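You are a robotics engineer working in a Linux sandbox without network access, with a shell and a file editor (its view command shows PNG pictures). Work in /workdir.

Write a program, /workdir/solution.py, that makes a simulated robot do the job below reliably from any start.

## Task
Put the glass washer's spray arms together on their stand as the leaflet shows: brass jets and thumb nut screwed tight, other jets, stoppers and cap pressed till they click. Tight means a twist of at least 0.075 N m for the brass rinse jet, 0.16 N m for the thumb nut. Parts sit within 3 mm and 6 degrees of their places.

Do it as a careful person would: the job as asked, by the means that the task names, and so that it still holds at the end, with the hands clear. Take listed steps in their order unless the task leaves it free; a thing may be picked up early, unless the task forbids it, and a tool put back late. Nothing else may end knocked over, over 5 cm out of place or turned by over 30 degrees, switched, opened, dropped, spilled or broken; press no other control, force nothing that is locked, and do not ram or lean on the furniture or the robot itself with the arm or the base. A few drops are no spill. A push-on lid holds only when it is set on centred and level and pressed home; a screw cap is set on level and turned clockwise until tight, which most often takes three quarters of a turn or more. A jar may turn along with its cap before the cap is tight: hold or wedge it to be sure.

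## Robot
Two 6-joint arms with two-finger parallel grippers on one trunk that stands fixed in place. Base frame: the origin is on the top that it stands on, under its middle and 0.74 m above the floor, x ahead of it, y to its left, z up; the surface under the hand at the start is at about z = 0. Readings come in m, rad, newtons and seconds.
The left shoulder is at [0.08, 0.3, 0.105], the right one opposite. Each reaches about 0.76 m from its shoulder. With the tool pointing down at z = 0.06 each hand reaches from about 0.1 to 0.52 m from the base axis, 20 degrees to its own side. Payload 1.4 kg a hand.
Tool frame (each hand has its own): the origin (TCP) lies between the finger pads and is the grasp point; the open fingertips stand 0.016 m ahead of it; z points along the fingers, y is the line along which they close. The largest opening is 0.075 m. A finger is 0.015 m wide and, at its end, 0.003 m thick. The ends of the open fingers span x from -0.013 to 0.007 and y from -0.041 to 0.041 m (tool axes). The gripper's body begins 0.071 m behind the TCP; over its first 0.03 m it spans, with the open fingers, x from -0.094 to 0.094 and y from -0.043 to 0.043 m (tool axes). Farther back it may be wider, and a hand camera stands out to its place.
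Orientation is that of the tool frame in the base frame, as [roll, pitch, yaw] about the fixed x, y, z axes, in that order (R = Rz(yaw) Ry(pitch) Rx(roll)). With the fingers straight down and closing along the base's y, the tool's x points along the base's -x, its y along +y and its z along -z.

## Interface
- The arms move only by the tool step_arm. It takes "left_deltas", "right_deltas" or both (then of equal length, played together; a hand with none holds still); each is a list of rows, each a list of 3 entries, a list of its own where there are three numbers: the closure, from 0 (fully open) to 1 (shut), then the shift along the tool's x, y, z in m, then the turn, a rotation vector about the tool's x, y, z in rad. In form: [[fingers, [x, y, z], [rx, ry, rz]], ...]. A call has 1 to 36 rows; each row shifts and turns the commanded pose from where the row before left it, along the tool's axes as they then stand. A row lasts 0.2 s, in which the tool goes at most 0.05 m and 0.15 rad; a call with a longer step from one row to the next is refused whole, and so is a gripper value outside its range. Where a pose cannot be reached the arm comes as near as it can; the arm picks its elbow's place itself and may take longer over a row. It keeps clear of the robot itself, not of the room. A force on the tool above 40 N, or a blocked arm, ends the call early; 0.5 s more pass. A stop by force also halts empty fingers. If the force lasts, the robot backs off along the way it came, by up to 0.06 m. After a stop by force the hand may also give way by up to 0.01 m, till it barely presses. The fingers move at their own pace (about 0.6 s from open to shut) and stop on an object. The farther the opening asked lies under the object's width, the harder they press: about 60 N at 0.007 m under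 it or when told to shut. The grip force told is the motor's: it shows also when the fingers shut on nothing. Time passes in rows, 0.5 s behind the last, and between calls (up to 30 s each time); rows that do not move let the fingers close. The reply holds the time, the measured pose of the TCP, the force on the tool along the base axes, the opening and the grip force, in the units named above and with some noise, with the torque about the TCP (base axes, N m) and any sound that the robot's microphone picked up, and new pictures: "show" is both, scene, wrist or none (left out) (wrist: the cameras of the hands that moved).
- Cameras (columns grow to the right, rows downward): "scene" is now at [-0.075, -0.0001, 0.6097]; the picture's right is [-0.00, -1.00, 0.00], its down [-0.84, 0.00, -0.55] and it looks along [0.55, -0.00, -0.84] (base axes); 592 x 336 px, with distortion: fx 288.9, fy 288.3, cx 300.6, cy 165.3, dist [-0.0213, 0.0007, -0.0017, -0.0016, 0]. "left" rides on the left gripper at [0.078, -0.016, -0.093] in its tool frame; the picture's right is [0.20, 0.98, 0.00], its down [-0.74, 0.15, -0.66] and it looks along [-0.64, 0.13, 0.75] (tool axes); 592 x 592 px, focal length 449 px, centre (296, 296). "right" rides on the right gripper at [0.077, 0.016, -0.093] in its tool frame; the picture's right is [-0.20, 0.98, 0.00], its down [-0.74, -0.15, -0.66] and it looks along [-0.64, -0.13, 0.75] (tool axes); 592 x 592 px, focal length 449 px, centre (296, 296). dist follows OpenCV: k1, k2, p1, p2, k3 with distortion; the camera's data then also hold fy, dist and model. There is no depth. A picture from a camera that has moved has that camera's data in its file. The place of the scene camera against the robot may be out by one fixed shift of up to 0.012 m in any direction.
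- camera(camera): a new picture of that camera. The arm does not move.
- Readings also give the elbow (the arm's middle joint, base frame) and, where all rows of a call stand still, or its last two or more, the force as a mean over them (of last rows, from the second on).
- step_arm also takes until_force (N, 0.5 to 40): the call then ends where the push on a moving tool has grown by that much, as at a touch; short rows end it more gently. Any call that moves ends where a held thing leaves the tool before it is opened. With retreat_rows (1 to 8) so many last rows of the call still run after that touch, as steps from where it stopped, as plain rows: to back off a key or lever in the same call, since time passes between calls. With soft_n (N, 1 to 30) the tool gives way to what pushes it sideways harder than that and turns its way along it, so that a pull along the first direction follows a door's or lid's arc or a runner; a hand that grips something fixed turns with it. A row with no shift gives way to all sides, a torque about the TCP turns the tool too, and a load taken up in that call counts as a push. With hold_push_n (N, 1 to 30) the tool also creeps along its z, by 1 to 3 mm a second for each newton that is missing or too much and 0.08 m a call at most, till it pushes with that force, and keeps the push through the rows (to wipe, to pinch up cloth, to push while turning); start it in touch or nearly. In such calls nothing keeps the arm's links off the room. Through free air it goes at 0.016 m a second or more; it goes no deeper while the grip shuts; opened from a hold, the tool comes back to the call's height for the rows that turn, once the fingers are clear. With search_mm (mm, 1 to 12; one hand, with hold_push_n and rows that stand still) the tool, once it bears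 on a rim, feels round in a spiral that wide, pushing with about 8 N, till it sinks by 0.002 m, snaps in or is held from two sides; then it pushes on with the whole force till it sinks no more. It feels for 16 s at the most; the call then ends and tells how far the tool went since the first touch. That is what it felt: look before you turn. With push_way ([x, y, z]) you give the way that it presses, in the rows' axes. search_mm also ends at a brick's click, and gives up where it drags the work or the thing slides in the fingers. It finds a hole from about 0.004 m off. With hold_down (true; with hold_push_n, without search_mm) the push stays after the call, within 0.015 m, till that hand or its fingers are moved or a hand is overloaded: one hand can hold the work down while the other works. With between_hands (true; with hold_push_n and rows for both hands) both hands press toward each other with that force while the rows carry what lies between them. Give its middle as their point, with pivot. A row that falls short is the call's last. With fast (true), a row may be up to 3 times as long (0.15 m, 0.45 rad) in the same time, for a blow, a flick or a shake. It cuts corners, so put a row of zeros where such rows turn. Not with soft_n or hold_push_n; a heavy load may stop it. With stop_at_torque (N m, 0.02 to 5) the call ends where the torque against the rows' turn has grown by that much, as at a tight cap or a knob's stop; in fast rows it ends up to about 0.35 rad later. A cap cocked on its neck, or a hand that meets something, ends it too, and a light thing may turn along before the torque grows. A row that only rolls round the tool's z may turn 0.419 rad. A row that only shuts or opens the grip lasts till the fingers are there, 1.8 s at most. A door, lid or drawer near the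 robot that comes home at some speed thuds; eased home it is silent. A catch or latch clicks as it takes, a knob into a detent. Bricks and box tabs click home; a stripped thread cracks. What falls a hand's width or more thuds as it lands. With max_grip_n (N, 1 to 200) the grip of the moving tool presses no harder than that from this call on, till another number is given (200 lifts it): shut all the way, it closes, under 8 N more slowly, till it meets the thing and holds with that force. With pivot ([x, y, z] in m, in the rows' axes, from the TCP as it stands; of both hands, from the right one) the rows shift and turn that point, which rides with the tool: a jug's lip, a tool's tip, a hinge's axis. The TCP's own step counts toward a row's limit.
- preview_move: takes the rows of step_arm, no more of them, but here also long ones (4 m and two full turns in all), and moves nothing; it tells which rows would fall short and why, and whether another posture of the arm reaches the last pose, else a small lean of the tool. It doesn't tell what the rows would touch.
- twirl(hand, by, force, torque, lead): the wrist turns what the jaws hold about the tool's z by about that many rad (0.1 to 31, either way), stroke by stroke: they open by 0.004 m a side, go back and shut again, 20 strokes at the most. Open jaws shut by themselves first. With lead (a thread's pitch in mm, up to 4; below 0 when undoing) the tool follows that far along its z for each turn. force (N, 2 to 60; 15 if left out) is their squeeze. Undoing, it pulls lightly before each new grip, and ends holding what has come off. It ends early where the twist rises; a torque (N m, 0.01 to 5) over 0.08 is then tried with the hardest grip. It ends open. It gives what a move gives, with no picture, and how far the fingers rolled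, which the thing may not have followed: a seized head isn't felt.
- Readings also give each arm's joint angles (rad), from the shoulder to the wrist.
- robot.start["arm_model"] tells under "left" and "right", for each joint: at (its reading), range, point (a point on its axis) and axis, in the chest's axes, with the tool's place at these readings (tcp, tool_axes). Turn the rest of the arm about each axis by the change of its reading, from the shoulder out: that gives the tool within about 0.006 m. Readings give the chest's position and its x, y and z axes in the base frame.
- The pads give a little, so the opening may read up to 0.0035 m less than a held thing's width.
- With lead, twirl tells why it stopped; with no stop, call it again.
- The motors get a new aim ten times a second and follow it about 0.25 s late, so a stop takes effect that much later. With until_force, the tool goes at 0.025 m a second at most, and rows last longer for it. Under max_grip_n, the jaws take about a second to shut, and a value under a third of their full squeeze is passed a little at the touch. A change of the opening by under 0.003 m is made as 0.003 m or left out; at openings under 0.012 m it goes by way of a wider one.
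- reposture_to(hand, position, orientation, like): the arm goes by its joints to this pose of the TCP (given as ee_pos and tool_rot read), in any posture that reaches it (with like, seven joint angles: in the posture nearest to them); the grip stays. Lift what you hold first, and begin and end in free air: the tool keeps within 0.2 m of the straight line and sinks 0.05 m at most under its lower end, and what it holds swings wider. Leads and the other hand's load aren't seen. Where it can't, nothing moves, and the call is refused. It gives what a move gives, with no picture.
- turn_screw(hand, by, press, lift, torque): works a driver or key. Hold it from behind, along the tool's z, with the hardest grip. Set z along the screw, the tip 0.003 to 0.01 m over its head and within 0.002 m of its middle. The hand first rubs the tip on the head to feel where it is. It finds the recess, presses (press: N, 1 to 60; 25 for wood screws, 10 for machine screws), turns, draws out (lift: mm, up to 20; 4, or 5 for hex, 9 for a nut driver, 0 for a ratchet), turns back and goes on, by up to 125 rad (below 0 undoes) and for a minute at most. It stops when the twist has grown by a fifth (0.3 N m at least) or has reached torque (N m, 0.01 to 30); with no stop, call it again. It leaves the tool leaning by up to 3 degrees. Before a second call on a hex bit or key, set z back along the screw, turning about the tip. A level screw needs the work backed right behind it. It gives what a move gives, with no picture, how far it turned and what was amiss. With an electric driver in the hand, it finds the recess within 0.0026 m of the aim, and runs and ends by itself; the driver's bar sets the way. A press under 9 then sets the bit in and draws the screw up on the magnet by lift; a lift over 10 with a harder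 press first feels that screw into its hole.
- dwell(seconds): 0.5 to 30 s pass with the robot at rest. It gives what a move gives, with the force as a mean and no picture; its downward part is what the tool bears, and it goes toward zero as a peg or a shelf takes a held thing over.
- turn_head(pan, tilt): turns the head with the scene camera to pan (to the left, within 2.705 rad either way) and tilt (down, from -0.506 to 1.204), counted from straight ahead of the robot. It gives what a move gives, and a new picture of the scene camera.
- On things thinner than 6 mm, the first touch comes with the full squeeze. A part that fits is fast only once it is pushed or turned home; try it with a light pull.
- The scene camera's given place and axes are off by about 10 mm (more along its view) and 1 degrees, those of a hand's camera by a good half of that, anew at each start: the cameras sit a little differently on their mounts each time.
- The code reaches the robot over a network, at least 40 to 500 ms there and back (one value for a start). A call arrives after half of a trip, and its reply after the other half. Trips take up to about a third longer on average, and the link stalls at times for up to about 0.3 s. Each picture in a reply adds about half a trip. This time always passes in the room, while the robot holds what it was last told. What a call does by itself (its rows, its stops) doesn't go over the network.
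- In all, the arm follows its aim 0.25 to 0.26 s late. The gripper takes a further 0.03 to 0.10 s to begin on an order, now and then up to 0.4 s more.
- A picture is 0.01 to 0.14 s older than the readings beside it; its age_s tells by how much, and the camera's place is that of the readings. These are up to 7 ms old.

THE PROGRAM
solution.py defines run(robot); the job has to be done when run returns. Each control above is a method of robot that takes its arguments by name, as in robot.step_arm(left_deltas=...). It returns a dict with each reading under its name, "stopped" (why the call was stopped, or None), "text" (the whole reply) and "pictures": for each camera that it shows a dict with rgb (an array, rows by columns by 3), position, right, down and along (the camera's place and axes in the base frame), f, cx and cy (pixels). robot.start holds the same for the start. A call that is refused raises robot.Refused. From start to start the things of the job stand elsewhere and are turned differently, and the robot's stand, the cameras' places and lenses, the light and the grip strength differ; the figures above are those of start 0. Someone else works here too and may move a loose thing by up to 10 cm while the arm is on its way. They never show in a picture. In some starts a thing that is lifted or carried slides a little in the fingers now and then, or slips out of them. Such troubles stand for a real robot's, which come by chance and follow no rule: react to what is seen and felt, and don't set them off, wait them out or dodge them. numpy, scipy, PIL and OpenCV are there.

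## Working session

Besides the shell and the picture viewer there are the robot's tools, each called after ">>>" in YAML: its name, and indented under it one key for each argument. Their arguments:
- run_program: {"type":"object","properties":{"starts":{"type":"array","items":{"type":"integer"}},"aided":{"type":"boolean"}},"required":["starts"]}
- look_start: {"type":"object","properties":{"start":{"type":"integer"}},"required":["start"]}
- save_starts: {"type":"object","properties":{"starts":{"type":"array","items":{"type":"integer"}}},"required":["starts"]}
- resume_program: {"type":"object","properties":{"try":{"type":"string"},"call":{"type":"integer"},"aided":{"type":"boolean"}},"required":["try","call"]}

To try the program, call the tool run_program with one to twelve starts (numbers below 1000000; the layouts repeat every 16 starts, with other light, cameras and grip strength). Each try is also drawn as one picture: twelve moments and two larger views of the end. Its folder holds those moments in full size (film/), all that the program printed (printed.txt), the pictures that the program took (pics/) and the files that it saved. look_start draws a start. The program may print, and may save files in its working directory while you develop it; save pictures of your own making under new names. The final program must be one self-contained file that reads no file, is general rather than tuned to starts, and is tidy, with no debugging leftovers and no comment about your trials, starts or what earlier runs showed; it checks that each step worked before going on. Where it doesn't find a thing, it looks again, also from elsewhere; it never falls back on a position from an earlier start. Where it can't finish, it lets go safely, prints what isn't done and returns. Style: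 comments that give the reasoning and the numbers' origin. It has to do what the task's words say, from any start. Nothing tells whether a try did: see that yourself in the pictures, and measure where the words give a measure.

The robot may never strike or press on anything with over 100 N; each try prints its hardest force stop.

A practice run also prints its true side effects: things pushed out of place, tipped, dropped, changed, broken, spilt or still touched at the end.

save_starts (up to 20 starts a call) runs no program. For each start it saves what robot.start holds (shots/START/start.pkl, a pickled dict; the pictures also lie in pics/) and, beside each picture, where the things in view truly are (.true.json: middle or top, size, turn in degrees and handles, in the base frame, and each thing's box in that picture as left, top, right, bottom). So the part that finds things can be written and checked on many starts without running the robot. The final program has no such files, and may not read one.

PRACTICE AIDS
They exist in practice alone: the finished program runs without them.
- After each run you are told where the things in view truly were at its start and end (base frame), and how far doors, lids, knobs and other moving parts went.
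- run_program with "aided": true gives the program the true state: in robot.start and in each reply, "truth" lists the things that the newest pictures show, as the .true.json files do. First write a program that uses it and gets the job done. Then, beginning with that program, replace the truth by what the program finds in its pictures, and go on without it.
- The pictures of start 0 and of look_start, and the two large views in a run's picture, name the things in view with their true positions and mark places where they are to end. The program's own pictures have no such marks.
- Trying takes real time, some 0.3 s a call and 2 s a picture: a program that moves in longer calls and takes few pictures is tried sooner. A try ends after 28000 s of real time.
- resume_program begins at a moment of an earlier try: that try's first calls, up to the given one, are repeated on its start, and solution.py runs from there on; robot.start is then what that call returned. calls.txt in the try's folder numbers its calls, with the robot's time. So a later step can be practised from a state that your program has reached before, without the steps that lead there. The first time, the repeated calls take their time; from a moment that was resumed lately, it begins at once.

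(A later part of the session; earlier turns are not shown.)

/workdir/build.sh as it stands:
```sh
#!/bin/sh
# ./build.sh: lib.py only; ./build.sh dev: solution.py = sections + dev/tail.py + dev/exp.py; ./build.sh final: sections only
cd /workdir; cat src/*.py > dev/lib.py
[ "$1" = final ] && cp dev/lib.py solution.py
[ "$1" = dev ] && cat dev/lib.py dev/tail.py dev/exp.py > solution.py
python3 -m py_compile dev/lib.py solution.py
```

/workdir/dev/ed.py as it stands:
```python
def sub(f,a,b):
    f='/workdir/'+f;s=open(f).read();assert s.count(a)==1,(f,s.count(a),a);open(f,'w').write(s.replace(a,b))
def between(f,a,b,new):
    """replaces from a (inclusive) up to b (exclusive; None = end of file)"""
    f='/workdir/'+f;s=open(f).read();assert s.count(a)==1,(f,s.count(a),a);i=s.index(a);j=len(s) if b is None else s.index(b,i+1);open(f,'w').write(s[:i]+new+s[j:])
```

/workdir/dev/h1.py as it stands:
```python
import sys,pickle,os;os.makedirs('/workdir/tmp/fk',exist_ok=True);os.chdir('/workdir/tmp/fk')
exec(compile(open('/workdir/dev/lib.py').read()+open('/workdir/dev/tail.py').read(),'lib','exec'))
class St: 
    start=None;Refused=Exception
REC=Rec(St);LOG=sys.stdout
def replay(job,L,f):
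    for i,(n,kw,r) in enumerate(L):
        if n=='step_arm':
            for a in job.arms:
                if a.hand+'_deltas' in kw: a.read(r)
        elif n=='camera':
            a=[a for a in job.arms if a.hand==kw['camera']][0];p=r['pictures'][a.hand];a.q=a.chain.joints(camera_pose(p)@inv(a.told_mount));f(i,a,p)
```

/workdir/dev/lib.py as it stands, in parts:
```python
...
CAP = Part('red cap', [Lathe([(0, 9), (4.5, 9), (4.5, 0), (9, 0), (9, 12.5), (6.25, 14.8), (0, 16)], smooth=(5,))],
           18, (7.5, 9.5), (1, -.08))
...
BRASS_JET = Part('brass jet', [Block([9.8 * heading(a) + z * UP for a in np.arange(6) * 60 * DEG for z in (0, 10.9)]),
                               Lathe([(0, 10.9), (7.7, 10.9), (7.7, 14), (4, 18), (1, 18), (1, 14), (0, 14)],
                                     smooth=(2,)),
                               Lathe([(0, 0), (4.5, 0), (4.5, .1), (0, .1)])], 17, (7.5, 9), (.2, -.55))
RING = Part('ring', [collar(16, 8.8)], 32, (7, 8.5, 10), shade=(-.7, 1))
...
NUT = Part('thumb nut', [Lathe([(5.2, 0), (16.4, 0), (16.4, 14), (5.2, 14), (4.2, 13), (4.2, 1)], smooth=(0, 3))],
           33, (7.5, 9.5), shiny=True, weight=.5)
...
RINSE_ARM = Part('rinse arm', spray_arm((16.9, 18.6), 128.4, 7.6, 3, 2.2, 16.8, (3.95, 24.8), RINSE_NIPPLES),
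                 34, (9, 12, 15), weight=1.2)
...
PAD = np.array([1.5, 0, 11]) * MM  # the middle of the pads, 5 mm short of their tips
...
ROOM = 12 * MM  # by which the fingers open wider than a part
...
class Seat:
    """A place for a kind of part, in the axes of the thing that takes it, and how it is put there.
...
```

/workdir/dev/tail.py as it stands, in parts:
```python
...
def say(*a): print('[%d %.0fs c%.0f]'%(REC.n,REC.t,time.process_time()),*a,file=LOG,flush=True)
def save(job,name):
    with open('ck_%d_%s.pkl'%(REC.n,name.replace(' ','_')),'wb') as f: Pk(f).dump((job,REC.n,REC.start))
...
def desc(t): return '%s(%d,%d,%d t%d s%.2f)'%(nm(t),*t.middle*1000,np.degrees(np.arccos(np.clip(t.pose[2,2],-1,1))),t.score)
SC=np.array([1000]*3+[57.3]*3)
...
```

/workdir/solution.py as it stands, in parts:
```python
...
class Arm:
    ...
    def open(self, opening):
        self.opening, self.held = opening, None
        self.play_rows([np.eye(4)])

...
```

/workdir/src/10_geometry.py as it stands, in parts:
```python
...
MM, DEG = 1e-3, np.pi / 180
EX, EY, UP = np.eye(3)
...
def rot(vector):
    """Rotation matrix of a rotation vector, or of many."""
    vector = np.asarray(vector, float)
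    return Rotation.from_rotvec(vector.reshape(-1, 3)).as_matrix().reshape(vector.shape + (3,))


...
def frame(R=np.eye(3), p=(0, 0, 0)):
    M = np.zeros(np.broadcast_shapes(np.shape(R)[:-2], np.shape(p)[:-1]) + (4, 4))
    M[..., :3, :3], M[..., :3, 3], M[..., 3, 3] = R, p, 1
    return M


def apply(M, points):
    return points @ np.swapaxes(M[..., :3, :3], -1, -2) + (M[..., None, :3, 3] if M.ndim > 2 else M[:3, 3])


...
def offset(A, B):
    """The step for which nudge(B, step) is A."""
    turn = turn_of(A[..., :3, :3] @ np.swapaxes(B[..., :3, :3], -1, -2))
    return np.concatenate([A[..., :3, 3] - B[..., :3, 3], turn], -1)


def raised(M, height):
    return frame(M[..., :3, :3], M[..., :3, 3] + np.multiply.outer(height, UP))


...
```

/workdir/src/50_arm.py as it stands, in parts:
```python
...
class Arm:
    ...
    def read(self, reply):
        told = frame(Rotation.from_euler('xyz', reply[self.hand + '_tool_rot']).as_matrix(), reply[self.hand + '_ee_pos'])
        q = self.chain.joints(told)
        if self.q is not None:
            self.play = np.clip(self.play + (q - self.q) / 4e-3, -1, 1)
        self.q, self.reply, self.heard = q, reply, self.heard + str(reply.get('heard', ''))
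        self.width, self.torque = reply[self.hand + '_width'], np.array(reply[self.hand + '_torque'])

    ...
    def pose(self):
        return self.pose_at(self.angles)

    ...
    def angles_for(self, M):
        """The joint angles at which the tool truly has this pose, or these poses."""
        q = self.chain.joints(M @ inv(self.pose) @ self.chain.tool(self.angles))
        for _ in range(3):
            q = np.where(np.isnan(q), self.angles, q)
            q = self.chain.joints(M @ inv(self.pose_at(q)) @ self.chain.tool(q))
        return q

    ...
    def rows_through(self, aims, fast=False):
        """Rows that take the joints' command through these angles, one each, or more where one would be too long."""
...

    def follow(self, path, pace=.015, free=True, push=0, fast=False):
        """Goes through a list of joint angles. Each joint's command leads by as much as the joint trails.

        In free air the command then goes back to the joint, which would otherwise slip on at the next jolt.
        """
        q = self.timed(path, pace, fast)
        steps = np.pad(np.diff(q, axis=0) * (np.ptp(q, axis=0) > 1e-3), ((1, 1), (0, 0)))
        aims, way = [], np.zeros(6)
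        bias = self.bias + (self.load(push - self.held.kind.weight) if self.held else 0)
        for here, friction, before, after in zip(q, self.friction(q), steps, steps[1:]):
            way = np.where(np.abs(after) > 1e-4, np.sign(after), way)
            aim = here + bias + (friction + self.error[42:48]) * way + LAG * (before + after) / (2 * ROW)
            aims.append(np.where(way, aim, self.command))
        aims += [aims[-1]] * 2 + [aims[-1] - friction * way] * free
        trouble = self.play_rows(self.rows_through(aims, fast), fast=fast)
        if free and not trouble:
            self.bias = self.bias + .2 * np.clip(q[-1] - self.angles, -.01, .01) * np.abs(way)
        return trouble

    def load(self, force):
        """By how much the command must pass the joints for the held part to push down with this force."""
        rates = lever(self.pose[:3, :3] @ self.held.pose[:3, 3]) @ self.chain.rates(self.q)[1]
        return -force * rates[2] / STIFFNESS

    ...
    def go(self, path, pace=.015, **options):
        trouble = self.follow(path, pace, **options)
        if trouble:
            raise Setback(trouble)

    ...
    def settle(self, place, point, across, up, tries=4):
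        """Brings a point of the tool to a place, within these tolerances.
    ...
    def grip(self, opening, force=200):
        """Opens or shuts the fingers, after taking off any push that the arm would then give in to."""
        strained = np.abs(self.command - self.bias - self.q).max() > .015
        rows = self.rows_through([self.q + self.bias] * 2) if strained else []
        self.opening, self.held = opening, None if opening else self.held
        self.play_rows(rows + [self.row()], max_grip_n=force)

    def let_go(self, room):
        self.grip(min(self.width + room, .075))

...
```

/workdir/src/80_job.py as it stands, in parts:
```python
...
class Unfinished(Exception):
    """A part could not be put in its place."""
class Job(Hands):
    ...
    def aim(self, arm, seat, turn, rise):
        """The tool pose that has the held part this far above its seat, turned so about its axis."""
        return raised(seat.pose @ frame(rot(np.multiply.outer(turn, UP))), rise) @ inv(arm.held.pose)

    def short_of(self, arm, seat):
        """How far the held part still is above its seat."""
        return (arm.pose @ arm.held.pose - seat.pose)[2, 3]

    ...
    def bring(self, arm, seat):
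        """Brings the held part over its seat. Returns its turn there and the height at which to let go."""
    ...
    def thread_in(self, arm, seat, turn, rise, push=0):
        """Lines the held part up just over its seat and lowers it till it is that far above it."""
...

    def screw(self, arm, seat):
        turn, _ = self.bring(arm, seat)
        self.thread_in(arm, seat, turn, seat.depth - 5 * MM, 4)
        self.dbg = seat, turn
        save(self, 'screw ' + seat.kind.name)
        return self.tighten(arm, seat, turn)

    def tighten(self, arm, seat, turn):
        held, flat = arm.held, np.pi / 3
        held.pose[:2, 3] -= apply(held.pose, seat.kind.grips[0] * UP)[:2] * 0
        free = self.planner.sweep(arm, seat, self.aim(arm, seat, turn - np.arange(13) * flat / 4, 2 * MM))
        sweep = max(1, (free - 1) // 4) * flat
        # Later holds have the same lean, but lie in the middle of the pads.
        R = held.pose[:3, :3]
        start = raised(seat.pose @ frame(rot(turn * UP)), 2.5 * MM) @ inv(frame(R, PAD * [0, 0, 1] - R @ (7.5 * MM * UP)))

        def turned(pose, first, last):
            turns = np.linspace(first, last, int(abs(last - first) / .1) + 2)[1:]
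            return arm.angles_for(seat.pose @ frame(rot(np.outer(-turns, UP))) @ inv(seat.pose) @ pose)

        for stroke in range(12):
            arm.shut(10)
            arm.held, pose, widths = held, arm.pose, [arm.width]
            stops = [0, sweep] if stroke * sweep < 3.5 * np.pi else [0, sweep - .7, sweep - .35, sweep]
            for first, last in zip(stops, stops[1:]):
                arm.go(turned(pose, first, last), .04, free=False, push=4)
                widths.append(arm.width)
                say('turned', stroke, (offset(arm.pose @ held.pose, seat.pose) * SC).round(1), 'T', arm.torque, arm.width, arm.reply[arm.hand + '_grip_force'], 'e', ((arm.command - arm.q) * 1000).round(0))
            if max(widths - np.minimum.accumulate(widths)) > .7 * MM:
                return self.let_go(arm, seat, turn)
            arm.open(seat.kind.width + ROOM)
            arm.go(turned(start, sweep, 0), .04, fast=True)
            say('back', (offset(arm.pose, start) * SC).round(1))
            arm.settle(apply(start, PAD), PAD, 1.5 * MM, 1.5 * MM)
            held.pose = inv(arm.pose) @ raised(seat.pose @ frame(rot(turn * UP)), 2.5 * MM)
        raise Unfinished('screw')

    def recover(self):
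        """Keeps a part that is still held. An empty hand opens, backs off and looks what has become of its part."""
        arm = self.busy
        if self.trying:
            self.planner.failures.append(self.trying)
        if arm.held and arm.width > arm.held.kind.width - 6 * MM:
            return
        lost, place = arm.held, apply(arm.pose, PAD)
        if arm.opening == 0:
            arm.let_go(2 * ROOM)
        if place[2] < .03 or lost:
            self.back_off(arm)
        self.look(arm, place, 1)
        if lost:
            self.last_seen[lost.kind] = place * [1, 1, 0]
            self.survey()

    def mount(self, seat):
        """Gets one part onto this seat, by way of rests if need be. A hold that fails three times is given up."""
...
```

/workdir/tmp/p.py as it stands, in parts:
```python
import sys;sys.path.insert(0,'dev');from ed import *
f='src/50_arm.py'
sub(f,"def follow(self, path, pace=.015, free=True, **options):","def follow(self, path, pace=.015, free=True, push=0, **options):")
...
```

```bash
cd /workdir; cat src/30_vision.py src/40_chain.py; ls runs; ls runs/023_start0 | head -30
```

```text
# ---------------------------------------------------------------- finding a body in a picture

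def sample(image, uv):
    """The image at sub-pixel places; zero outside it."""
    flat = uv.reshape(-1, 2).astype(np.float32)
    padded = np.vstack([flat, np.zeros((-len(flat) % 1024 + 1024, 2), np.float32)]).reshape(-1, 1024, 2)
    values = cv2.remap(image, padded, None, cv2.INTER_LINEAR).reshape((-1,) + image.shape[2:])
    return values[:len(flat)].reshape(uv.shape[:-1] + image.shape[2:])


def edge_weight(contrast):
    """0 to 1. Grain and soft shadows change the brightness by under 3 % a pixel, true edges by over 10 %."""
    return contrast ** 2 / (contrast ** 2 + .045 ** 2)


def agreement(field, normals):
    """From 1 where the edge field runs as the normals say to -1 where it crosses them."""
    u, v = np.moveaxis(normals, -1, 0)
    return field[..., 0] * (u * u - v * v) + field[..., 1] * 2 * u * v


def camera_pose(picture):
    axes = np.array([picture['right'], picture['down'], picture['along']]).T
    return frame(rot(turn_of(axes)), picture['position'])


class Fit:
    """Where a body was found.

    info and pull are the normal equations of the edges alone about `pose`. `score` is the share of the edges
    that showed where they should, and `all_round` that share among those running in the worst direction: a
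    part mistaken for a piece of some straight edge has a good score but is poor all round.
    """

    def __init__(self, pose, info=np.zeros((6, 6)), pull=np.zeros(6), score=0, all_round=0):
        self.pose, self.info, self.pull, self.score, self.all_round = pose, info, pull, score, all_round


class View:
    """One picture, its camera's pose, and which of its pixels are free of the hand."""

    def __init__(self, picture):
        self.rgb, self.f, self.pose = picture['rgb'], picture['f'], camera_pose(picture)
        self.centre = np.array([picture['cx'], picture['cy']]) - .5
        if 'dist' in picture:
            lens = [np.array([[self.f, 0, self.centre[0]], [0, fy, self.centre[1]], [0, 0, 1]])
                    for fy in (picture['fy'], self.f)]
            self.rgb = cv2.undistort(self.rgb, lens[0], np.array(picture['dist'], float), None, lens[1])
        self.smooth = cv2.GaussianBlur(self.rgb.astype(np.float32), (0, 0), .8)
        self.free = np.pad(np.ones(np.subtract(self.rgb.shape[:2], 6), np.float32), 3)
        self.fields = {}

    @property
    def eye(self):
        return self.pose[:3, 3]

    def project(self, points):
        local = (points - self.eye) @ self.pose[:3, :3]
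        return self.centre + self.f * local[..., :2] / np.maximum(local[..., 2:], MM)

    def scale(self, points):
        """Pixels per metre at these points."""
        return self.f / np.maximum((points - self.eye) @ self.pose[:3, 2], MM)

    def ground(self, uv, height):
        """Where the rays of these pixels come down to a height; rays that don't end far away."""
        rays = np.concatenate([(uv - self.centre) / self.f, np.ones_like(uv[..., :1])], -1) @ self.pose[:3, :3].T
        return self.eye + rays * ((height - self.eye[2]) / np.minimum(rays[..., 2], -1e-3))[..., None]

    def shows(self, points):
        return sample(self.free, self.project(points)) > .99

    def colours(self):
        """Hue and shade of each pixel, as Part gives them. White is the brightest of what is nearly grey."""
        logs = np.log(self.smooth + 3)
        grey = logs[self.free > 0][::17]
        grey = grey[np.ptp(grey, axis=1) <= max(.35, np.percentile(np.ptp(grey, axis=1), 10))]
        logs = logs - np.median(grey[grey[:, 1] >= np.percentile(grey[:, 1], 75)], 0)
        return logs @ np.array([[1, 0, 0], [-1, -1, 1], [0, 1, 0]], np.float32)

    def silhouette(self, things, grow=0):
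        mask = np.zeros(self.free.shape, np.uint8)
        for thing in things:
            for shape in thing.kind.shapes:
                corners = apply(thing.pose, shape.corners)
                corners = self.project(corners[(corners - self.eye) @ self.pose[:3, 2] > 10 * MM])
                if len(corners):
                    cv2.fillConvexPoly(mask, cv2.convexHull(corners.round().astype(np.int32)), 1)
        return cv2.dilate(mask, np.ones((2 * grow + 1,) * 2, np.uint8)) > 0

    def field(self, blur):
        """The direction of the edges as (cos, sin) of twice their normal's angle, scaled by their weight."""
        if blur not in self.fields:
            if blur:
                self.fields[blur] = cv2.GaussianBlur(self.field(0), (0, 0), blur) * np.hypot(1, blur / 1.5)
            else:
                gx, gy = (cv2.Sobel(self.smooth, cv2.CV_32F, *d) / 8 for d in ((1, 0), (0, 1)))
                double = np.dstack([(gx * gx - gy * gy).sum(2), (2 * gx * gy).sum(2)])
                power = norm(double, axis=2) + 1e-6
                weight = edge_weight(np.sqrt(power) / (self.smooth.mean(2) + 25))
                self.fields[0] = double * (weight * self.free / power)[..., None]
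        return self.fields[blur]

    def edges(self, body, M, gap, others):
        """Points about `gap` pixels apart on the edges that neither the hand nor other things hide."""
        step = gap * norm(apply(M, body.middle) - self.eye) / self.f
        points, ways = body.outline(apply(inv(M), self.eye), step)
        placed = apply(M, points)
        seen = self.shows(placed)
        for other in others:
            seen[seen] = ~other.hides(placed[seen], self.eye)
        return points[seen], ways[seen]

    def draw(self, points, ways, M):
        """Where a body's edge points lie in the room and in the picture, and their normals in the picture."""
        placed = apply(M, points)
        uv = self.project(placed)
        return placed, uv, unit(self.project(apply(M, points + ways * 1e-4)) - uv)[..., ::-1] * [-1, 1]

    def seek(self, uv, normals, reach):
        """How many pixels along each normal the nearest clear edge lies, and that edge's weight."""
        steps = np.arange(-reach - 2, reach + 2.1, .5)
        line = uv[:, None] + steps[:, None] * normals[:, None]
        side = (normals[:, ::-1] * [1.5, -1.5])[:, None]
        profile = sum(sample(self.smooth, line + k * side) for k in (-1, 0, 1)) / 3
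        slope = norm(profile[:, 2:] - profile[:, :-2], axis=2)
        before, here, after = slope[:, :-2], slope[:, 1:-1], slope[:, 2:]
        free = cv2.erode(sample(self.free, line), np.ones((1, 7), np.uint8))[:, 2:-2] > .99
        contrast = here / (profile.mean(2)[:, 2:-2] + 25)
        weight = edge_weight(contrast) * ((here >= before) & (here > after) & free)
        place = steps[2:-2] + .25 * np.clip((before - after) / np.minimum(before - 2 * here + after, -1e-9), -1, 1)
        best = np.arange(len(uv)), (weight * contrast ** .25 * np.exp(-(steps[2:-2] / reach) ** 2)).argmax(1)
        found = sample(self.field(0), uv + place[best][:, None] * normals)
        return place[best], weight[best] * np.clip(agreement(unit(found), normals), 0, 1) ** 2

    def rates(self, points, normals, M):
        """Pixels that each point moves along its normal per shift and turn of the body."""
        local = (points - self.eye) @ self.pose[:3, :3]
        g = np.c_[normals, -(normals * local[:, :2]).sum(1) / local[:, 2]] * self.f / local[:, 2:]
        g = g @ self.pose[:3, :3].T
        return np.c_[g, np.cross(points - M[:3, 3], g)]

    def fit(self, body, M, doubt, prior=None, reaches=(5, 3, 2, 2), gap=4, others=()):
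        """Draws the body from M onto the picture's edges; it is expected at `prior` with covariance `doubt`."""
        prior, hold = M if prior is None else prior, inv(doubt)
        for reach in reaches:
            points, uv, normals = self.draw(*self.edges(body, M, gap, others), M)
            if len(points) < 8:
                return Fit(M)
            miss, weight = self.seek(uv, normals, reach)
            J, astray, step = self.rates(points, normals, M), offset(M, prior), np.zeros(6)
            for width in reach / np.arange(1, 5):
                # Neighbouring points share their errors, so a long outline counts as no more than 60 of them.
                w = weight / (1 + ((miss - J @ step) / width) ** 2) ** 2 * min(1, 60 / len(points))
                info = J.T @ (J * w[:, None])
                step = np.linalg.solve(info + hold, J.T @ (w * miss) - hold @ astray)
            M, miss = nudge(M, step), miss - J @ step
        shown = weight ** (.5 if body.ribs else 1) * np.exp(-.5 * (miss / np.hypot(1, body.ribs * self.scale(points))) ** 2)
        facing = (normals @ heading(np.arange(8) * np.pi / 8)[:, :2].T) ** 4
        return Fit(M, info, J.T @ (w * miss), shown.sum() / (len(shown) + 4), (shown @ facing / (facing.sum(0) + 2)).min())

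    def strays(self, thing):
        """The length of the edges inside a thing's outline that it doesn't explain, over that of its own."""
        own = self.draw(*self.edges(thing.kind, thing.pose, 1.5, ()), thing.pose)[1]
        inside = np.argwhere(self.silhouette([thing]))[::3, ::-1]
        if not len(own) or not len(inside):
            return 1
        inside = inside[cKDTree(own).query(inside)[0] > 2.5 + 2 * thing.kind.ribs * self.scale(thing.middle)]
        return (norm(self.field(0)[inside[:, 1], inside[:, 0]], axis=1) ** 3).sum() / (1.5 * len(own))

    def match(self, points, ways, poses, blur):
        """A quick measure of how many of these edge points lie on the picture's edges, for many poses."""
        _, uv, normals = self.draw(points, ways, poses)
        return agreement(sample(self.field(blur), uv), normals).sum(-1)

    def find(self, body, prior, doubt, gap=4, others=()):
        """Like fit, for any doubt: random poses are first bred towards the edges, from blurred to sharp."""
        points, ways = self.edges(body, prior, gap, others)
        if len(points) < 8:
            return Fit(prior)
        points, ways = points[::1 + len(points) // 120], ways[::1 + len(points) // 120]
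        J = self.rates(*self.draw(points, ways, prior)[::2], prior)
        mean, cover, hold, rng = np.zeros(6), doubt, inv(doubt), np.random.default_rng(0)
        for _ in range(5):
            blur = np.sqrt(((J @ cover) * J).sum(1).mean()) / 3
            if blur < .8:
                break
            steps = rng.multivariate_normal(mean, 1.5 * cover, int(np.clip(200 * blur, 200, 1500)), method='eigh')
            merit = self.match(points, ways, nudge(prior, steps), min(round(blur), 6))
            best = steps[np.argsort(((steps @ hold) * steps).sum(1) / 10 - merit)[:len(steps) // 100 + 10]]
            mean, cover = best[:6].mean(0), np.cov(best.T) + .02 * cover
        return self.fit(body, nudge(prior, mean), doubt, prior, gap=gap, others=others)


# ---------------------------------------------------------------- an arm's joints

JOINTS = [0, 1, 3, 4, 5, 6]  # the third of the seven readings is a joint that these arms don't have


def angle_about(axis, a, b):
    """The turn about the axis that takes a towards b."""
    return np.arctan2(np.cross(a, b) @ axis, (a * b).sum(-1) - (a @ axis) * (b @ axis))


class Chain:
    """An upright joint, three parallel ones, and two whose axes cross in the wrist."""

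    def __init__(self, start, hand):
        model, chest = start['arm_model'][hand], np.array(start['chest position'])
        self.at, self.range = (np.array(model[key])[JOINTS] for key in ('at', 'range'))
        self.points, self.axes = np.array(model['point'])[JOINTS] + chest, unit(np.array(model['axis'])[JOINTS])
        self.rest = frame(rot(turn_of(np.array(model['tool_axes']).T)), model['tcp'] + chest)
        self.twists = frame(np.cross(np.eye(3), self.axes[:, None]), np.cross(self.points, self.axes))
        self.twists[:, 3, 3] = 0
        self.wrist = self.points[5] + self.axes[5] * ((self.points[4] - self.points[5]) @ self.axes[5])

    def turns(self, q):
        d = (q - self.at)[..., None, None]
        return np.moveaxis(np.eye(4) + np.sin(d) * self.twists + (1 - np.cos(d)) * (self.twists @ self.twists), -3, 0)

    def tool(self, q, bends=(np.eye(4),) * 7):
        """The tool's pose; bends are small displacements before each joint and before the tool."""
        M = bends[6] @ self.rest
        for bend, turn in zip(bends[5::-1], self.turns(q)[::-1]):
            M = bend @ turn @ M
        return M

    def rates(self, q):
        """How the tool moves per displacement before each joint and before the tool, and per turn of each joint."""
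        links = [np.eye(4), *itertools.accumulate(self.turns(q), np.matmul)]
        tcp = apply(links[6], self.rest[:3, 3])
        per_bend = np.array([lever(tcp - apply(link, point)) @ np.kron(np.eye(2), link[:3, :3])
                             for link, point in zip(links, [*self.points, self.rest[:3, 3]])])
        return per_bend, np.einsum('jab,jb->aj', per_bend[:6, :, 3:], self.axes)

    def joints(self, M):
        """The joint angles for one tool pose or for many; not a number where the arm is too short."""
        (up, across, _, _, sway, roll), (foot, shoulder, elbow, knuckle) = self.axes, self.points[:4]
        move = M @ inv(self.rest)
        wrist = move[..., :3, :3] @ self.wrist + move[..., :3, 3]
        d0 = angle_about(up, np.cross(across, UP), wrist - foot)
        back = rot(-d0[..., None] * up)
        R, wrist = back @ move[..., :3, :3], (back @ (wrist - foot)[..., None])[..., 0] + foot
        lean = angle_about(sway, across, roll)
        d4 = np.sign(lean) * np.arccos(np.clip(R @ roll @ across, -1, 1)) - lean
        pitch = angle_about(across, rot(d4[..., None] * sway) @ roll, R @ roll)
        d5 = angle_about(roll, (rot(pitch[..., None] * across) @ sway)[..., None, :] @ R, sway)[..., 0]
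        reach = wrist - rot(pitch[..., None] * across) @ (self.wrist - knuckle) - shoulder
        upper, fore = elbow - shoulder, knuckle - elbow
        cosine = ((reach ** 2).sum(-1) - upper @ upper - fore @ fore) / (2 * norm(upper) * norm(fore))
        d2 = np.arccos(np.where(np.abs(cosine) < 1, cosine, np.nan)) - angle_about(across, upper, fore)
        d1 = angle_about(across, upper + rot(np.nan_to_num(d2)[..., None] * across) @ fore, reach)
        q = self.at + np.stack([d0, d1, d2, pitch - d1 - d2, d4, d5], -1)
        middle = self.range.mean(1)
        return (q - middle + np.pi) % (2 * np.pi) - np.pi + middle

    def slack(self, q):
        """How far the nearest joint is from its stop; below zero where the pose is out of reach."""
        return np.nan_to_num(np.minimum(q - self.range[:, 0], self.range[:, 1] - q).min(-1), nan=-1)


002_start1
003_start0
004_start0
005_start0
006_start0
007_start0
008_start0
008_start1
009_start0
009_start1
009_start10
009_start11
009_start2
009_start3
009_start4
009_start5
009_start6
009_start7
009_start8
009_start9
010_start14
010_start15
010_start2
010_start3
010_start4
010_start5
010_start8
010_start9
011_start0
011_start3
011_start6
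011_start8
012_start0
012_start8
013_start0
013_start1
013_start2
014_start0
015_start0
016_start0
017_start0
018_start0
018_start1
019_start0
020_start0
021_start0
022_start0
023_start0
024_start0
calls.txt
ck_177_screw_brass_jet.pkl
ck_216_b1.pkl
ck_233_screw_brass_jet.pkl
ck_283_screw_brass_jet.pkl
ck_317_screw_brass_jet.pkl
ck_330_b2.pkl
ck_359_r3.pkl
film
film.png
log.pkl
log.txt
moves.pkl
pics
printed.txt
solution.py
v174.jpg
v176.jpg
v216.jpg
v218.jpg
v222.jpg
v228.jpg
v232.jpg
v254.jpg
v258.jpg
v266.jpg
v272.jpg
v277.jpg
v282.jpg
v290.jpg
```

```bash
cd /workdir; sed -n 1,75p runs/023_start0/log.txt | cut -c1-210; cat runs/023_start0/printed.txt | head -20
```

```text
[173 426s c1] arrived [ 0.9  0.2 -2.4  0.1 -0.   0.9] cost 7.19 rise 0
[174 426s c2] look r d=[ 0.1  0.1 -0.1 -0.  -0.   0. ] STAND:0.47/0.43 rinse:0.46/0.36 wash :0.31/0.20 ARM_B:0.64/0.45 HELD 0.62 p[ 2.1 -0.1 20.9] ax[-0.02 -0.01 -1.  ]
[176 429s c3] look r d=[-0.  0.  0.  0.  0.  0.] STAND:0.48/0.44 rinse:0.42/0.33 wash :0.33/0.23 ARM_B:0.67/0.43 HELD 0.60 p[ 2.1 -0.1 20.9] ax[-0.02 -0.01 -1.  ]
[176 429s c3] miss [0.05 0.14] 2.2
[177 432s c3] down [ 0.8 -0.   4.4 -0.2 -0.5 -0. ]
[179 441s c3] turned 0 [ -0.5  -0.3   3.9  -0.1   0.6 -30.9] T [-0.01 -0.05  0.03] 0.0163 13.1 e [-5. -8. 26.  3. -3. 12.]
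[181 447s c3] back [ 1.8 -0.8 -0.9 -0.1  0.1  1.6]
[184 458s c3] turned 1 [  0.6  -0.7   1.7  -0.1   0.  -30.9] T [ 0.   -0.02  0.07] 0.0167 12.2 e [-5. -8. 24.  5. -2. 13.]
[186 464s c4] back [ 0.6 -0.8  1.2 -0.2  0.2  1.6]
[188 473s c4] turned 2 [  0.5  -1.4   1.8  -0.7   0.1 -31.4] T [-0.02 -0.02  0.07] 0.0167 12.4 e [ -4. -12.  32.  -7.  -9.   9.]
[190 478s c4] back [ 0.9 -0.8 -0.1 -0.2  0.2  1.3]
[192 488s c4] turned 3 [  0.9  -1.6   1.6  -0.4   0.1 -31.3] T [0.01 0.02 0.06] 0.0167 12.5 e [ -3. -11.  30.  -5.  -7.  12.]
[194 494s c4] back [ 0.1 -0.4  0.4 -0.1 -0.   1.4]
[196 502s c4] turned 4 [ 1.3 -0.8  2.5 -0.7  0.1  8.8] T [-0.01 -0.03  0.03] 0.0167 12.5 e [ -3. -17.  40. -10. -13.  13.]
[197 504s c4] turned 4 [  1.4  -1.7   1.9  -0.7  -0.4 -10.7] T [-0.01 -0.03  0.05] 0.0167 12.6 e [ -5.  -8.  24. -21.   3.  19.]
[198 506s c4] turned 4 [  1.3  -2.3   1.6  -0.7  -0.4 -30.9] T [-0.01  0.05  0.07] 0.0167 13.1 e [ -4.  -7.  24. -19.   7.  17.]
[200 512s c4] back [ 1.  -0.5  1.6 -0.1  0.   1.3]
[203 522s c4] turned 5 [ 1.3  0.6  2.2 -0.2  0.2  8.9] T [-0.01  0.05  0.07] 0.0167 12.1 e [ -3. -16.  38.  -7.  -8.  16.]
[204 525s c4] turned 5 [  1.9  -0.2   1.8  -0.3  -0.2 -11. ] T [-0.01  0.04  0.1 ] 0.0167 12.0 e [ -4. -12.  31. -22.   8.  17.]
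[205 527s c4] turned 5 [  1.9  -0.7   1.6  -0.6  -0.4 -30.4] T [-0.05  0.01  0.17] 0.0167 12.0 e [ -7. -12.  32. -21.   6.  25.]
[207 533s c4] back [ 1.5  1.   0.8 -0.1  0.1  1.2]
[211 544s c4] turned 6 [-2.3 -0.6 -0.  -0.7  1.   9.6] T [-0.02 -0.06  0.15] 0.0186 13.8 e [ -6. -21.  34. -18.  -9.  27.]
[212 546s c4] turned 6 [  0.9  -0.7  -0.5  -0.9   0.2 -11.2] T [0.05 0.03 0.04] 0.0186 11.4 e [ -4. -19.  30. -30.   5.  15.]
[213 549s c4] turned 6 [  0.1  -1.1  -2.3  -1.4  -0.2 -28. ] T [-0.06  0.01  0.54] 0.0239 13.8 e [-12. -24.  33. -25.   2.  63.]
[215 551s c4] STOPPED step_arm stopped in row 2 (right hand): the held thing left the tool; the commanded pose is now the measured one
[216 551s c5] look r d=[-0.1  0.4 -0.3  0.1  0.   0. ] STAND:0.57/0.47 rinse:0.61/0.48 wash :0.60/0.49 JET_B:0.48/0.36
[216 551s c5] placed z 111.4 0.55
[216 551s c6] plan brass jet(257,-522,17 t0 s0.00) right screw
[217 560s c7] arrived [ 0.5 -1.5  0.1 -0.5  0.1 -0. ]
[218 560s c8] look r d=[-0.6 -0.3 -0.1 -0.   0.1 -0. ] JET_B:0.36/0.32
[219 564s c8] at grasp brass jet(257,-523,16 t0 s0.61) [-0.6  0.6  0.5 -0.1  0.  -1. ]
[220 565s c8] width 0.016 59.9
[221 572s c9] arrived [ 5.9  3.8 -2.1  0.7 -0.9 -0.4] cost 6.08 rise 0
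[222 572s c10] look r d=[-0.2 -0.  -0.4 -0.1  0.  -0. ] STAND:0.48/0.34 wash :0.43/0.37 rinse:0.46/0.31 ARM_B:0.50/0.40 HELD 0.71 p[ 3.3 -0.1 20.6] ax[-0.19 -0.01 -0.98]
[228 582s c11] look r d=[-0.3  0.3  0.4  0.   0.   0.1] STAND:0.49/0.41 wash :0.35/0.23 rinse:0.53/0.24 ARM_B:0.61/0.48 HELD 0.66 p[ 3.4 -0.1 20.6] ax[-0.19 -0.01 -0.98]
[228 582s c11] miss [1.08 1.12] 3.5
[232 589s c12] look r d=[-0.2 -0.   0.  -0.  -0.   0. ] STAND:0.46/0.33 wash :0.40/0.28 rinse:0.55/0.26 ARM_B:0.62/0.49 HELD 0.63 p[ 3.4 -0.1 20.6] ax[-0.2  -0.   -0.98]
[232 589s c12] miss [-0.55 -0.41] 2.7
[233 592s c12] down [-1.3 -0.5  4.  -0.  -0.2 -0.4]
[235 599s c12] turned 0 [ -1.8   0.2   2.6  -0.6   0.5 -31.8] T [ 0.05 -0.09  0.05] 0.0167 13.2 e [-3. 36.  0. 10.  6.  9.]
[236 600s c12]   >> right hand out of reach, approached as far as the arm can row 1 (row 1: the arm can't take that pose from this posture; short by 0.0 m and 0.052 rad)
[237 604s c12] back [  4.   12.4 -12.8   3.9  -1.4   2. ]
[243 621s c12] turned 1 [ -2.3   2.1 -26.2   0.4   2.2 -31. ] T [-0.09  0.05  0.04] 0.0004 0.2 e [  -1.   46. -122.  100.   17.   19.]
[245 626s c12] back [-16.4   6.5 -14.3   2.4   3.6   1.8]
[251 644s c12] STOPPED step_arm stopped in row 8 (right hand): the held thing left the tool; the commanded pose is now the measured one
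[251 644s c12] SETBACK stopped in row 8 (right hand): the held thing left the tool; the commanded pose is now the measured one
[254 648s c16] look r d=[ 0.4 -0.1  0.   0.  -0.1 -0.1] rinse:0.13/0.10 STAND:0.52/0.47 ARM_B:0.77/0.50
[256 659s c22] plan brass jet(289,-341,17 t0 s0.00) right screw
[257 669s c22] arrived [ 3.7 -7.1 -0.6 -0.5 -0.3 -2.4]
[258 669s c24] look r d=[ 0.5 -0.  -0.  -0.  -0.1 -0. ] JET_B:0.42/0.35
[263 682s c24] at grasp brass jet(289,-340,17 t0 s0.54) [ 2.1 -3.3  0.5 -0.4 -0.1 -0.3]
[264 683s c24] width 0.016 60.1
[265 689s c25] arrived [-0.4 -2.   2.3  0.1 -0.6 -0.5] cost 6.99 rise 0
[266 689s c25] look r d=[ 0.5 -1.3 -0.4 -0.2 -0.1  0.1] rinse:0.32/0.02 STAND:0.64/0.58 HELD 0.54 p[ 7.1 -0.1 19.8] ax[-0.18 -0.   -0.98]
[272 701s c25] look r d=[-0.   0.   0.2 -0.  -0.1 -0. ] rinse:0.39/0.01 STAND:0.68/0.60 HELD 0.55 p[ 7.2 -0.1 19.7] ax[-0.19 -0.   -0.98]
[272 701s c26] miss [ 1.18 -3.37] 12.7
[277 710s c26] look r d=[-0. -0.  0. -0. -0.  0.] rinse:0.40/0.03 STAND:0.66/0.59 HELD 0.57 p[ 7.3 -0.1 19.7] ax[-0.2  -0.   -0.98]
[277 710s c26] miss [ 1.02 -2.35] 12.5
[282 719s c26] look r d=[-0.  -0.1  0.  -0.  -0.  -0. ] rinse:0.41/0.09 STAND:0.64/0.56 HELD 0.59 p[ 7.3 -0.1 19.7] ax[-0.2  -0.   -0.98]
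[282 719s c26] miss [ 0.93 -1.57] 12.4
[283 722s c26] down [-0.4 -1.9 19.1  1.2 -1.8 -0. ]
[285 727s c26] turned 0 [-2.1 -1.3 17.6 -1.3 -0.3 96.5] T [0.01 0.02 0.05] 0.0163 12.4 e [-2. 56. 14.  0. -5. 20.]
[286 729s c26]   >> right hand out of reach, approached as far as the arm can row 1 (row 1: the arm can't take that pose from this posture; short by 0.0 m and 0.07 rad)
[287 733s c27] back [  4.2   2.9 -34.9   1.3   0.5   0.2]
[289 737s c27] STOPPED step_arm stopped in row 4 (right hand): the held thing left the tool; the commanded pose is now the measured one
[289 737s c27] SETBACK stopped in row 4 (right hand): the held thing left the tool; the commanded pose is now the measured one
[290 737s c29] look r d=[0.6 0.7 0.4 0.1 0.2 0. ] rinse:0.35/0.05 STAND:0.53/0.50
[290 737s c30] plan brass jet(310,-414,17 t0 s0.00) right screw
[291 746s c30] arrived [ 2.2  4.9 -5.4  1.3  0.3  0.8]
[292 746s c32] look r d=[-0.4  0.4  0.1  0.  -0.1  0. ] JET_B:0.62/0.38 STAND:0.40/0.35 wash :0.69/0.45
[297 758s c32] at grasp brass jet(310,-414,16 t0 s0.60) [ 0.4  1.4 -1.1  0.6  0.7 -0.3]
[298 759s c32] width 0.016 59.7
[299 764s c33] arrived [ 1.   3.6  1.8  1.2  0.1 -1.1] cost 8.50 rise 0
[300 764s c33] look r d=[-0.9 -0.1 -0.6  0.1 -0.   0. ] rinse:0.28/0.12 STAND:0.68/0.48 HELD 0.67 p[ 4.7 -0.1 18.2] ax[-0.19 -0.   -0.98]
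[306 775s c34] look r d=[ 0.1 -0.   0.2  0.   0.1 -0. ] rinse:0.22/0.09 STAND:0.70/0.47 HELD 0.67 p[ 4.8 -0.1 18.2] ax[-0.2  -0.   -0.98]
Traceback (most recent call last):
  File "solution.py", line 1905, in experiment
    job.mount(seat)
    ~~~~~~~~~^^^^^^
  File "solution.py", line 1831, in mount
    raise Unfinished(seat.kind.name)
<run_path>.Unfinished: thumb nut
```

```bash
cd /workdir; sed -n '/^def experiment/,$p' runs/023_start0/solution.py; nproc; free -g | head -2
```

```text
def experiment(robot):
    job=load('/workdir/runs/020_start0/ck_172_brass.pkl');w=job.world;S=w.stand;arm=job.arms[0];seat,turn,_=job.dbg
    job.trying=job.stuck=None;job.last_seen={};job.planner.failures=[]
    rinse=seat.host
    job.screw(arm,seat);save(job,'b1')
    job.mount(Seat(BRASS_JET,'screw',rinse,(114.1,0,16.8),8,8));save(job,'b2')
    job.mount(Seat(RING,'slip',S,(0,0,113.5),123.7-113.5,148-113.5));save(job,'r3')
    seat=Seat(NUT,'screw',S,(0,0,123.7),148-123.7,148-123.7)
    Job.tighten=lambda *a:1
    job.mount(seat)
2
               total        used        free      shared  buff/cache   available
Mem:               3           0           3           0           0           3
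```

```bash
cd /workdir; cat dev/ed.py; cat > /tmp/p4.py <<'EOF'
import sys; sys.path.insert(0,'/workdir/dev')
from ed import *
f='src/50_arm.py'
sub(f,"def follow(self, path, pace=.015, free=True, push=0, fast=False):","def follow(self, path, pace=.015, free=True, push=0, fast=False, **options):")
sub(f,"self.rows_through(aims, fast), fast=fast)","self.rows_through(aims, fast), fast=fast, **options)")
f='src/80_job.py'
between(f,"    def screw(self, arm, seat):","    def recover(self):",'''    def screw(self, arm, seat):
        turn, _ = self.bring(arm, seat)
        self.thread_in(arm, seat, turn, 3 * MM, 4)
        self.dbg = seat, turn
        save(self, 'screw ' + seat.kind.name)
        return self.tighten(arm, seat, turn)

    def tighten(self, arm, seat, turn):
        held, flat = arm.held, np.pi / 3
        squeeze, twist = {BRASS_JET: (20, .1), NUT: (25, .2)}[seat.kind]
        free = self.planner.sweep(arm, seat, self.aim(arm, seat, turn - np.arange(13) * flat / 4, 2 * MM))
        sweep = max(1, (free - 1) // 4) * flat
        # Later holds have the same lean, but lie in the middle of the pads.
        R = held.pose[:3, :3]
        height = self.short_of(arm, seat)

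        def turned(pose, first, last):
            turns = np.linspace(first, last, int(abs(last - first) / .1) + 2)[1:]
            return arm.angles_for(seat.pose @ frame(rot(np.outer(-turns, UP))) @ inv(seat.pose) @ pose)

        for stroke in range(24):
            arm.grip(0, squeeze)
            arm.held, pose, width = held, arm.pose, arm.width
            trouble = arm.follow(turned(pose, 0, sweep), .04, free=False, push=3 * (stroke * sweep < 5), stop_at_torque=twist)
            say('turned', stroke, (offset(arm.pose @ held.pose, seat.pose) * SC).round(1), 'T', arm.torque, width, arm.width, arm.reply[arm.hand + '_grip_force'], 'e', ((arm.command - arm.q) * 1000).round(0))
            if trouble:
                save(self, 'tight ' + seat.kind.name)
                return self.let_go(arm, seat, turn)
            height = np.clip(self.short_of(arm, seat), 2.5 * MM, height)
            start = raised(seat.pose @ frame(rot(turn * UP)), height) @ inv(frame(R, PAD * [0, 0, 1] - R @ (7.5 * MM * UP)))
            arm.let_go(ROOM)
            arm.go(turned(start, sweep, 0), .04, fast=True)
            say('back', (offset(arm.pose, start) * SC).round(1))
            arm.settle(apply(start, PAD), PAD, 1.5 * MM, 1.5 * MM)
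            held.pose = inv(arm.pose) @ raised(seat.pose @ frame(rot(turn * UP)), height)
        raise Unfinished('screw')

''')
EOF
python3 /tmp/p4.py; cat > dev/exp.py <<'EOF'
def experiment(robot):
    job=load('/workdir/runs/023_start0/ck_216_b1.pkl');w=job.world;S=w.stand;arm=job.arms[0]
    job.trying=job.stuck=None;job.last_seen={};job.planner.failures=[]
    rinse=[t for t in w.built if t.kind is RINSE_ARM][0]
    job.mount(Seat(BRASS_JET,'screw',rinse,(114.1,0,16.8),8,8));save(job,'b2')
    job.mount(Seat(RING,'slip',S,(0,0,113.5),123.7-113.5,148-113.5));save(job,'r3')
    nut=job.mount(Seat(NUT,'screw',S,(0,0,123.7),148-123.7,148-123.7));save(job,'nut')
    job.mount(Seat(CAP,'press',S,(0,0,139),9,9));save(job,'cap')
EOF
./build.sh dev; cat > /tmp/t1.py <<'EOF'
exec(open('/workdir/dev/h1.py').read())
job=load('/workdir/runs/023_start0/ck_216_b1.pkl');print([desc(t) for t in job.world.things]); print(REC.n)
EOF
python3 /tmp/t1.py
```

```text
def sub(f,a,b):
    f='/workdir/'+f;s=open(f).read();assert s.count(a)==1,(f,s.count(a),a);open(f,'w').write(s.replace(a,b))
def between(f,a,b,new):
    """replaces from a (inclusive) up to b (exclusive; None = end of file)"""
    f='/workdir/'+f;s=open(f).read();assert s.count(a)==1,(f,s.count(a),a);i=s.index(a);j=len(s) if b is None else s.index(b,i+1);open(f,'w').write(s[:i]+new+s[j:])
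['STAND(314,-105,74 t0 s0.54)', 'ARM_BOARD(319,256,12 t0 s0.47)', 'JET_BOARD(311,-399,8 t0 s0.39)', 'TUB(291,542,42 t0 s0.50)', 'LEAFLET(572,-93,135 t0 s0.69)', 'blue jet(254,-319,15 t0 s0.00)', 'brass jet(289,-341,17 t0 s0.00)', 'brass jet(309,-414,17 t0 s0.00)', 'blue jet(239,-374,16 t0 s0.80)', 'stopper(349,-471,18 t0 s0.00)', 'stopper(413,-423,18 t0 s0.00)', 'brass jet(257,-522,17 t0 s0.00)', 'blue jet(408,-504,16 t0 s0.00)', 'orange jet(298,-540,8 t0 s0.00)', 'ring(272,381,13 t1 s0.00)', 'red cap(374,-275,15 t0 s0.00)', 'stopper(158,-375,10 t0 s0.00)', 'ring(314,-104,32 t0 s0.00)', 'wash arm(314,-105,51 t0 s0.00)', 'blue jet(314,-157,64 t0 s0.00)', 'orange jet(315,0,64 t0 s0.00)', 'stopper(312,-235,57 t0 s0.00)', 'sleeve(314,-105,74 t0 s0.00)', 'ring(314,-105,90 t0 s0.00)', 'rinse arm(314,-105,107 t0 s0.00)', 'brass jet(372,-106,120 t0 s0.00)']
216
```

>>> resume_program:
  try: "023_start0"
  call: 216

```text
start 0: the program ran to its end; ended at 1183 s after 254 calls; force stops 0; side effects: none; picture: runs/025_start0/film.png
truly, at the start (base frame, m): spray arm stand middle [0.325, -0.105, 0.074], turned -90.0 degrees; bearing ring middle [0.277, 0.379, 0.013], turned -76.0 degrees; bearing ring middle [0.333, 0.191, 0.013], turned 28.0 degrees; bearing ring middle [0.369, 0.134, 0.013], turned 164.0 degrees; spacer sleeve middle [0.447, 0.262, 0.019], turned -85.0 degrees; wash arm middle [0.325, 0.335, 0.032], turned 0.0 degrees; rinse arm middle [0.268, 0.22, 0.021], turned 103.0 degrees; drive jet middle [0.314, -0.539, 0.009], turned 84.0 degrees; wash jet middle [0.423, -0.502, 0.017], turned 110.0 degrees; wash jet middle [0.459, -0.37, 0.017], turned -27.0 degrees; wash jet middle [0.253, -0.375, 0.017], turned 70.0 degrees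; wash jet middle [0.267, -0.321, 0.017], turned 116.0 degrees; drive jet middle [0.272, -0.451, 0.017], turned -96.0 degrees; end stopper middle [0.364, -0.47, 0.019], turned -178.0 degrees; end stopper middle [0.428, -0.424, 0.019], turned 156.0 degrees; brass rinse jet middle [0.269, -0.41, 0.017], turned -9.0 degrees
truly, at the end (base frame, m): spray arm stand middle [0.325, -0.105, 0.074], turned -90.0 degrees; bearing ring middle [0.325, -0.105, 0.119], turned 169.0 degrees; wash arm middle [0.325, -0.104, 0.053], turned -90.0 degrees; rinse arm middle [0.326, -0.105, 0.109], turned 90.0 degrees; drive jet middle [0.314, -0.539, 0.009], turned 84.0 degrees; wash jet middle [0.325, -0.156, 0.066], turned -42.0 degrees; wash jet middle [0.267, -0.321, 0.017], turned 116.0 degrees; end stopper middle [0.364, -0.47, 0.019], turned -178.0 degrees; end stopper middle [0.325, -0.234, 0.059], turned 11.0 degrees; brass rinse jet middle [0.384, -0.105, 0.121], turned 120.0 degrees; brass rinse jet middle [0.303, -0.341, 0.017], turned -180.0 degrees; brass rinse jet middle [0.324, -0.414, 0.017], turned 30.0 degrees; brass rinse jet middle [0.438, -0.104, 0.125], turned 172.0 degrees; thumb nut middle [0.325, -0.105, 0.138], turned -76.0 degrees; spindle cap middle [0.206, 0.018, 0.008], turned -57.0 degrees; red staff t-shirt middle [0.312, 0.543, 0.048], its own corners (two of the hem, then the upper outer ends) [[0.304, 0.637, 0.007], [0.332, 0.533, 0.006], [0.183, 0.624, 0.016], [0.372, 0.612, 0.005]], the middle of its top edge [0.28, 0.433, 0.009], 12% lying open
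Traceback (most recent call last):
  File "solution.py", line 1920, in experiment
    job.mount(Seat(CAP,'press',S,(0,0,139),9,9));save(job,'cap')
    ~~~~~~~~~^^^^^^^^^^^^^^^^^^^^^^^^^^^^^^^^^^^
  File "solution.py", line 1848, in mount
    raise Unfinished(seat.kind.name)
<run_path>.Unfinished: red cap
```

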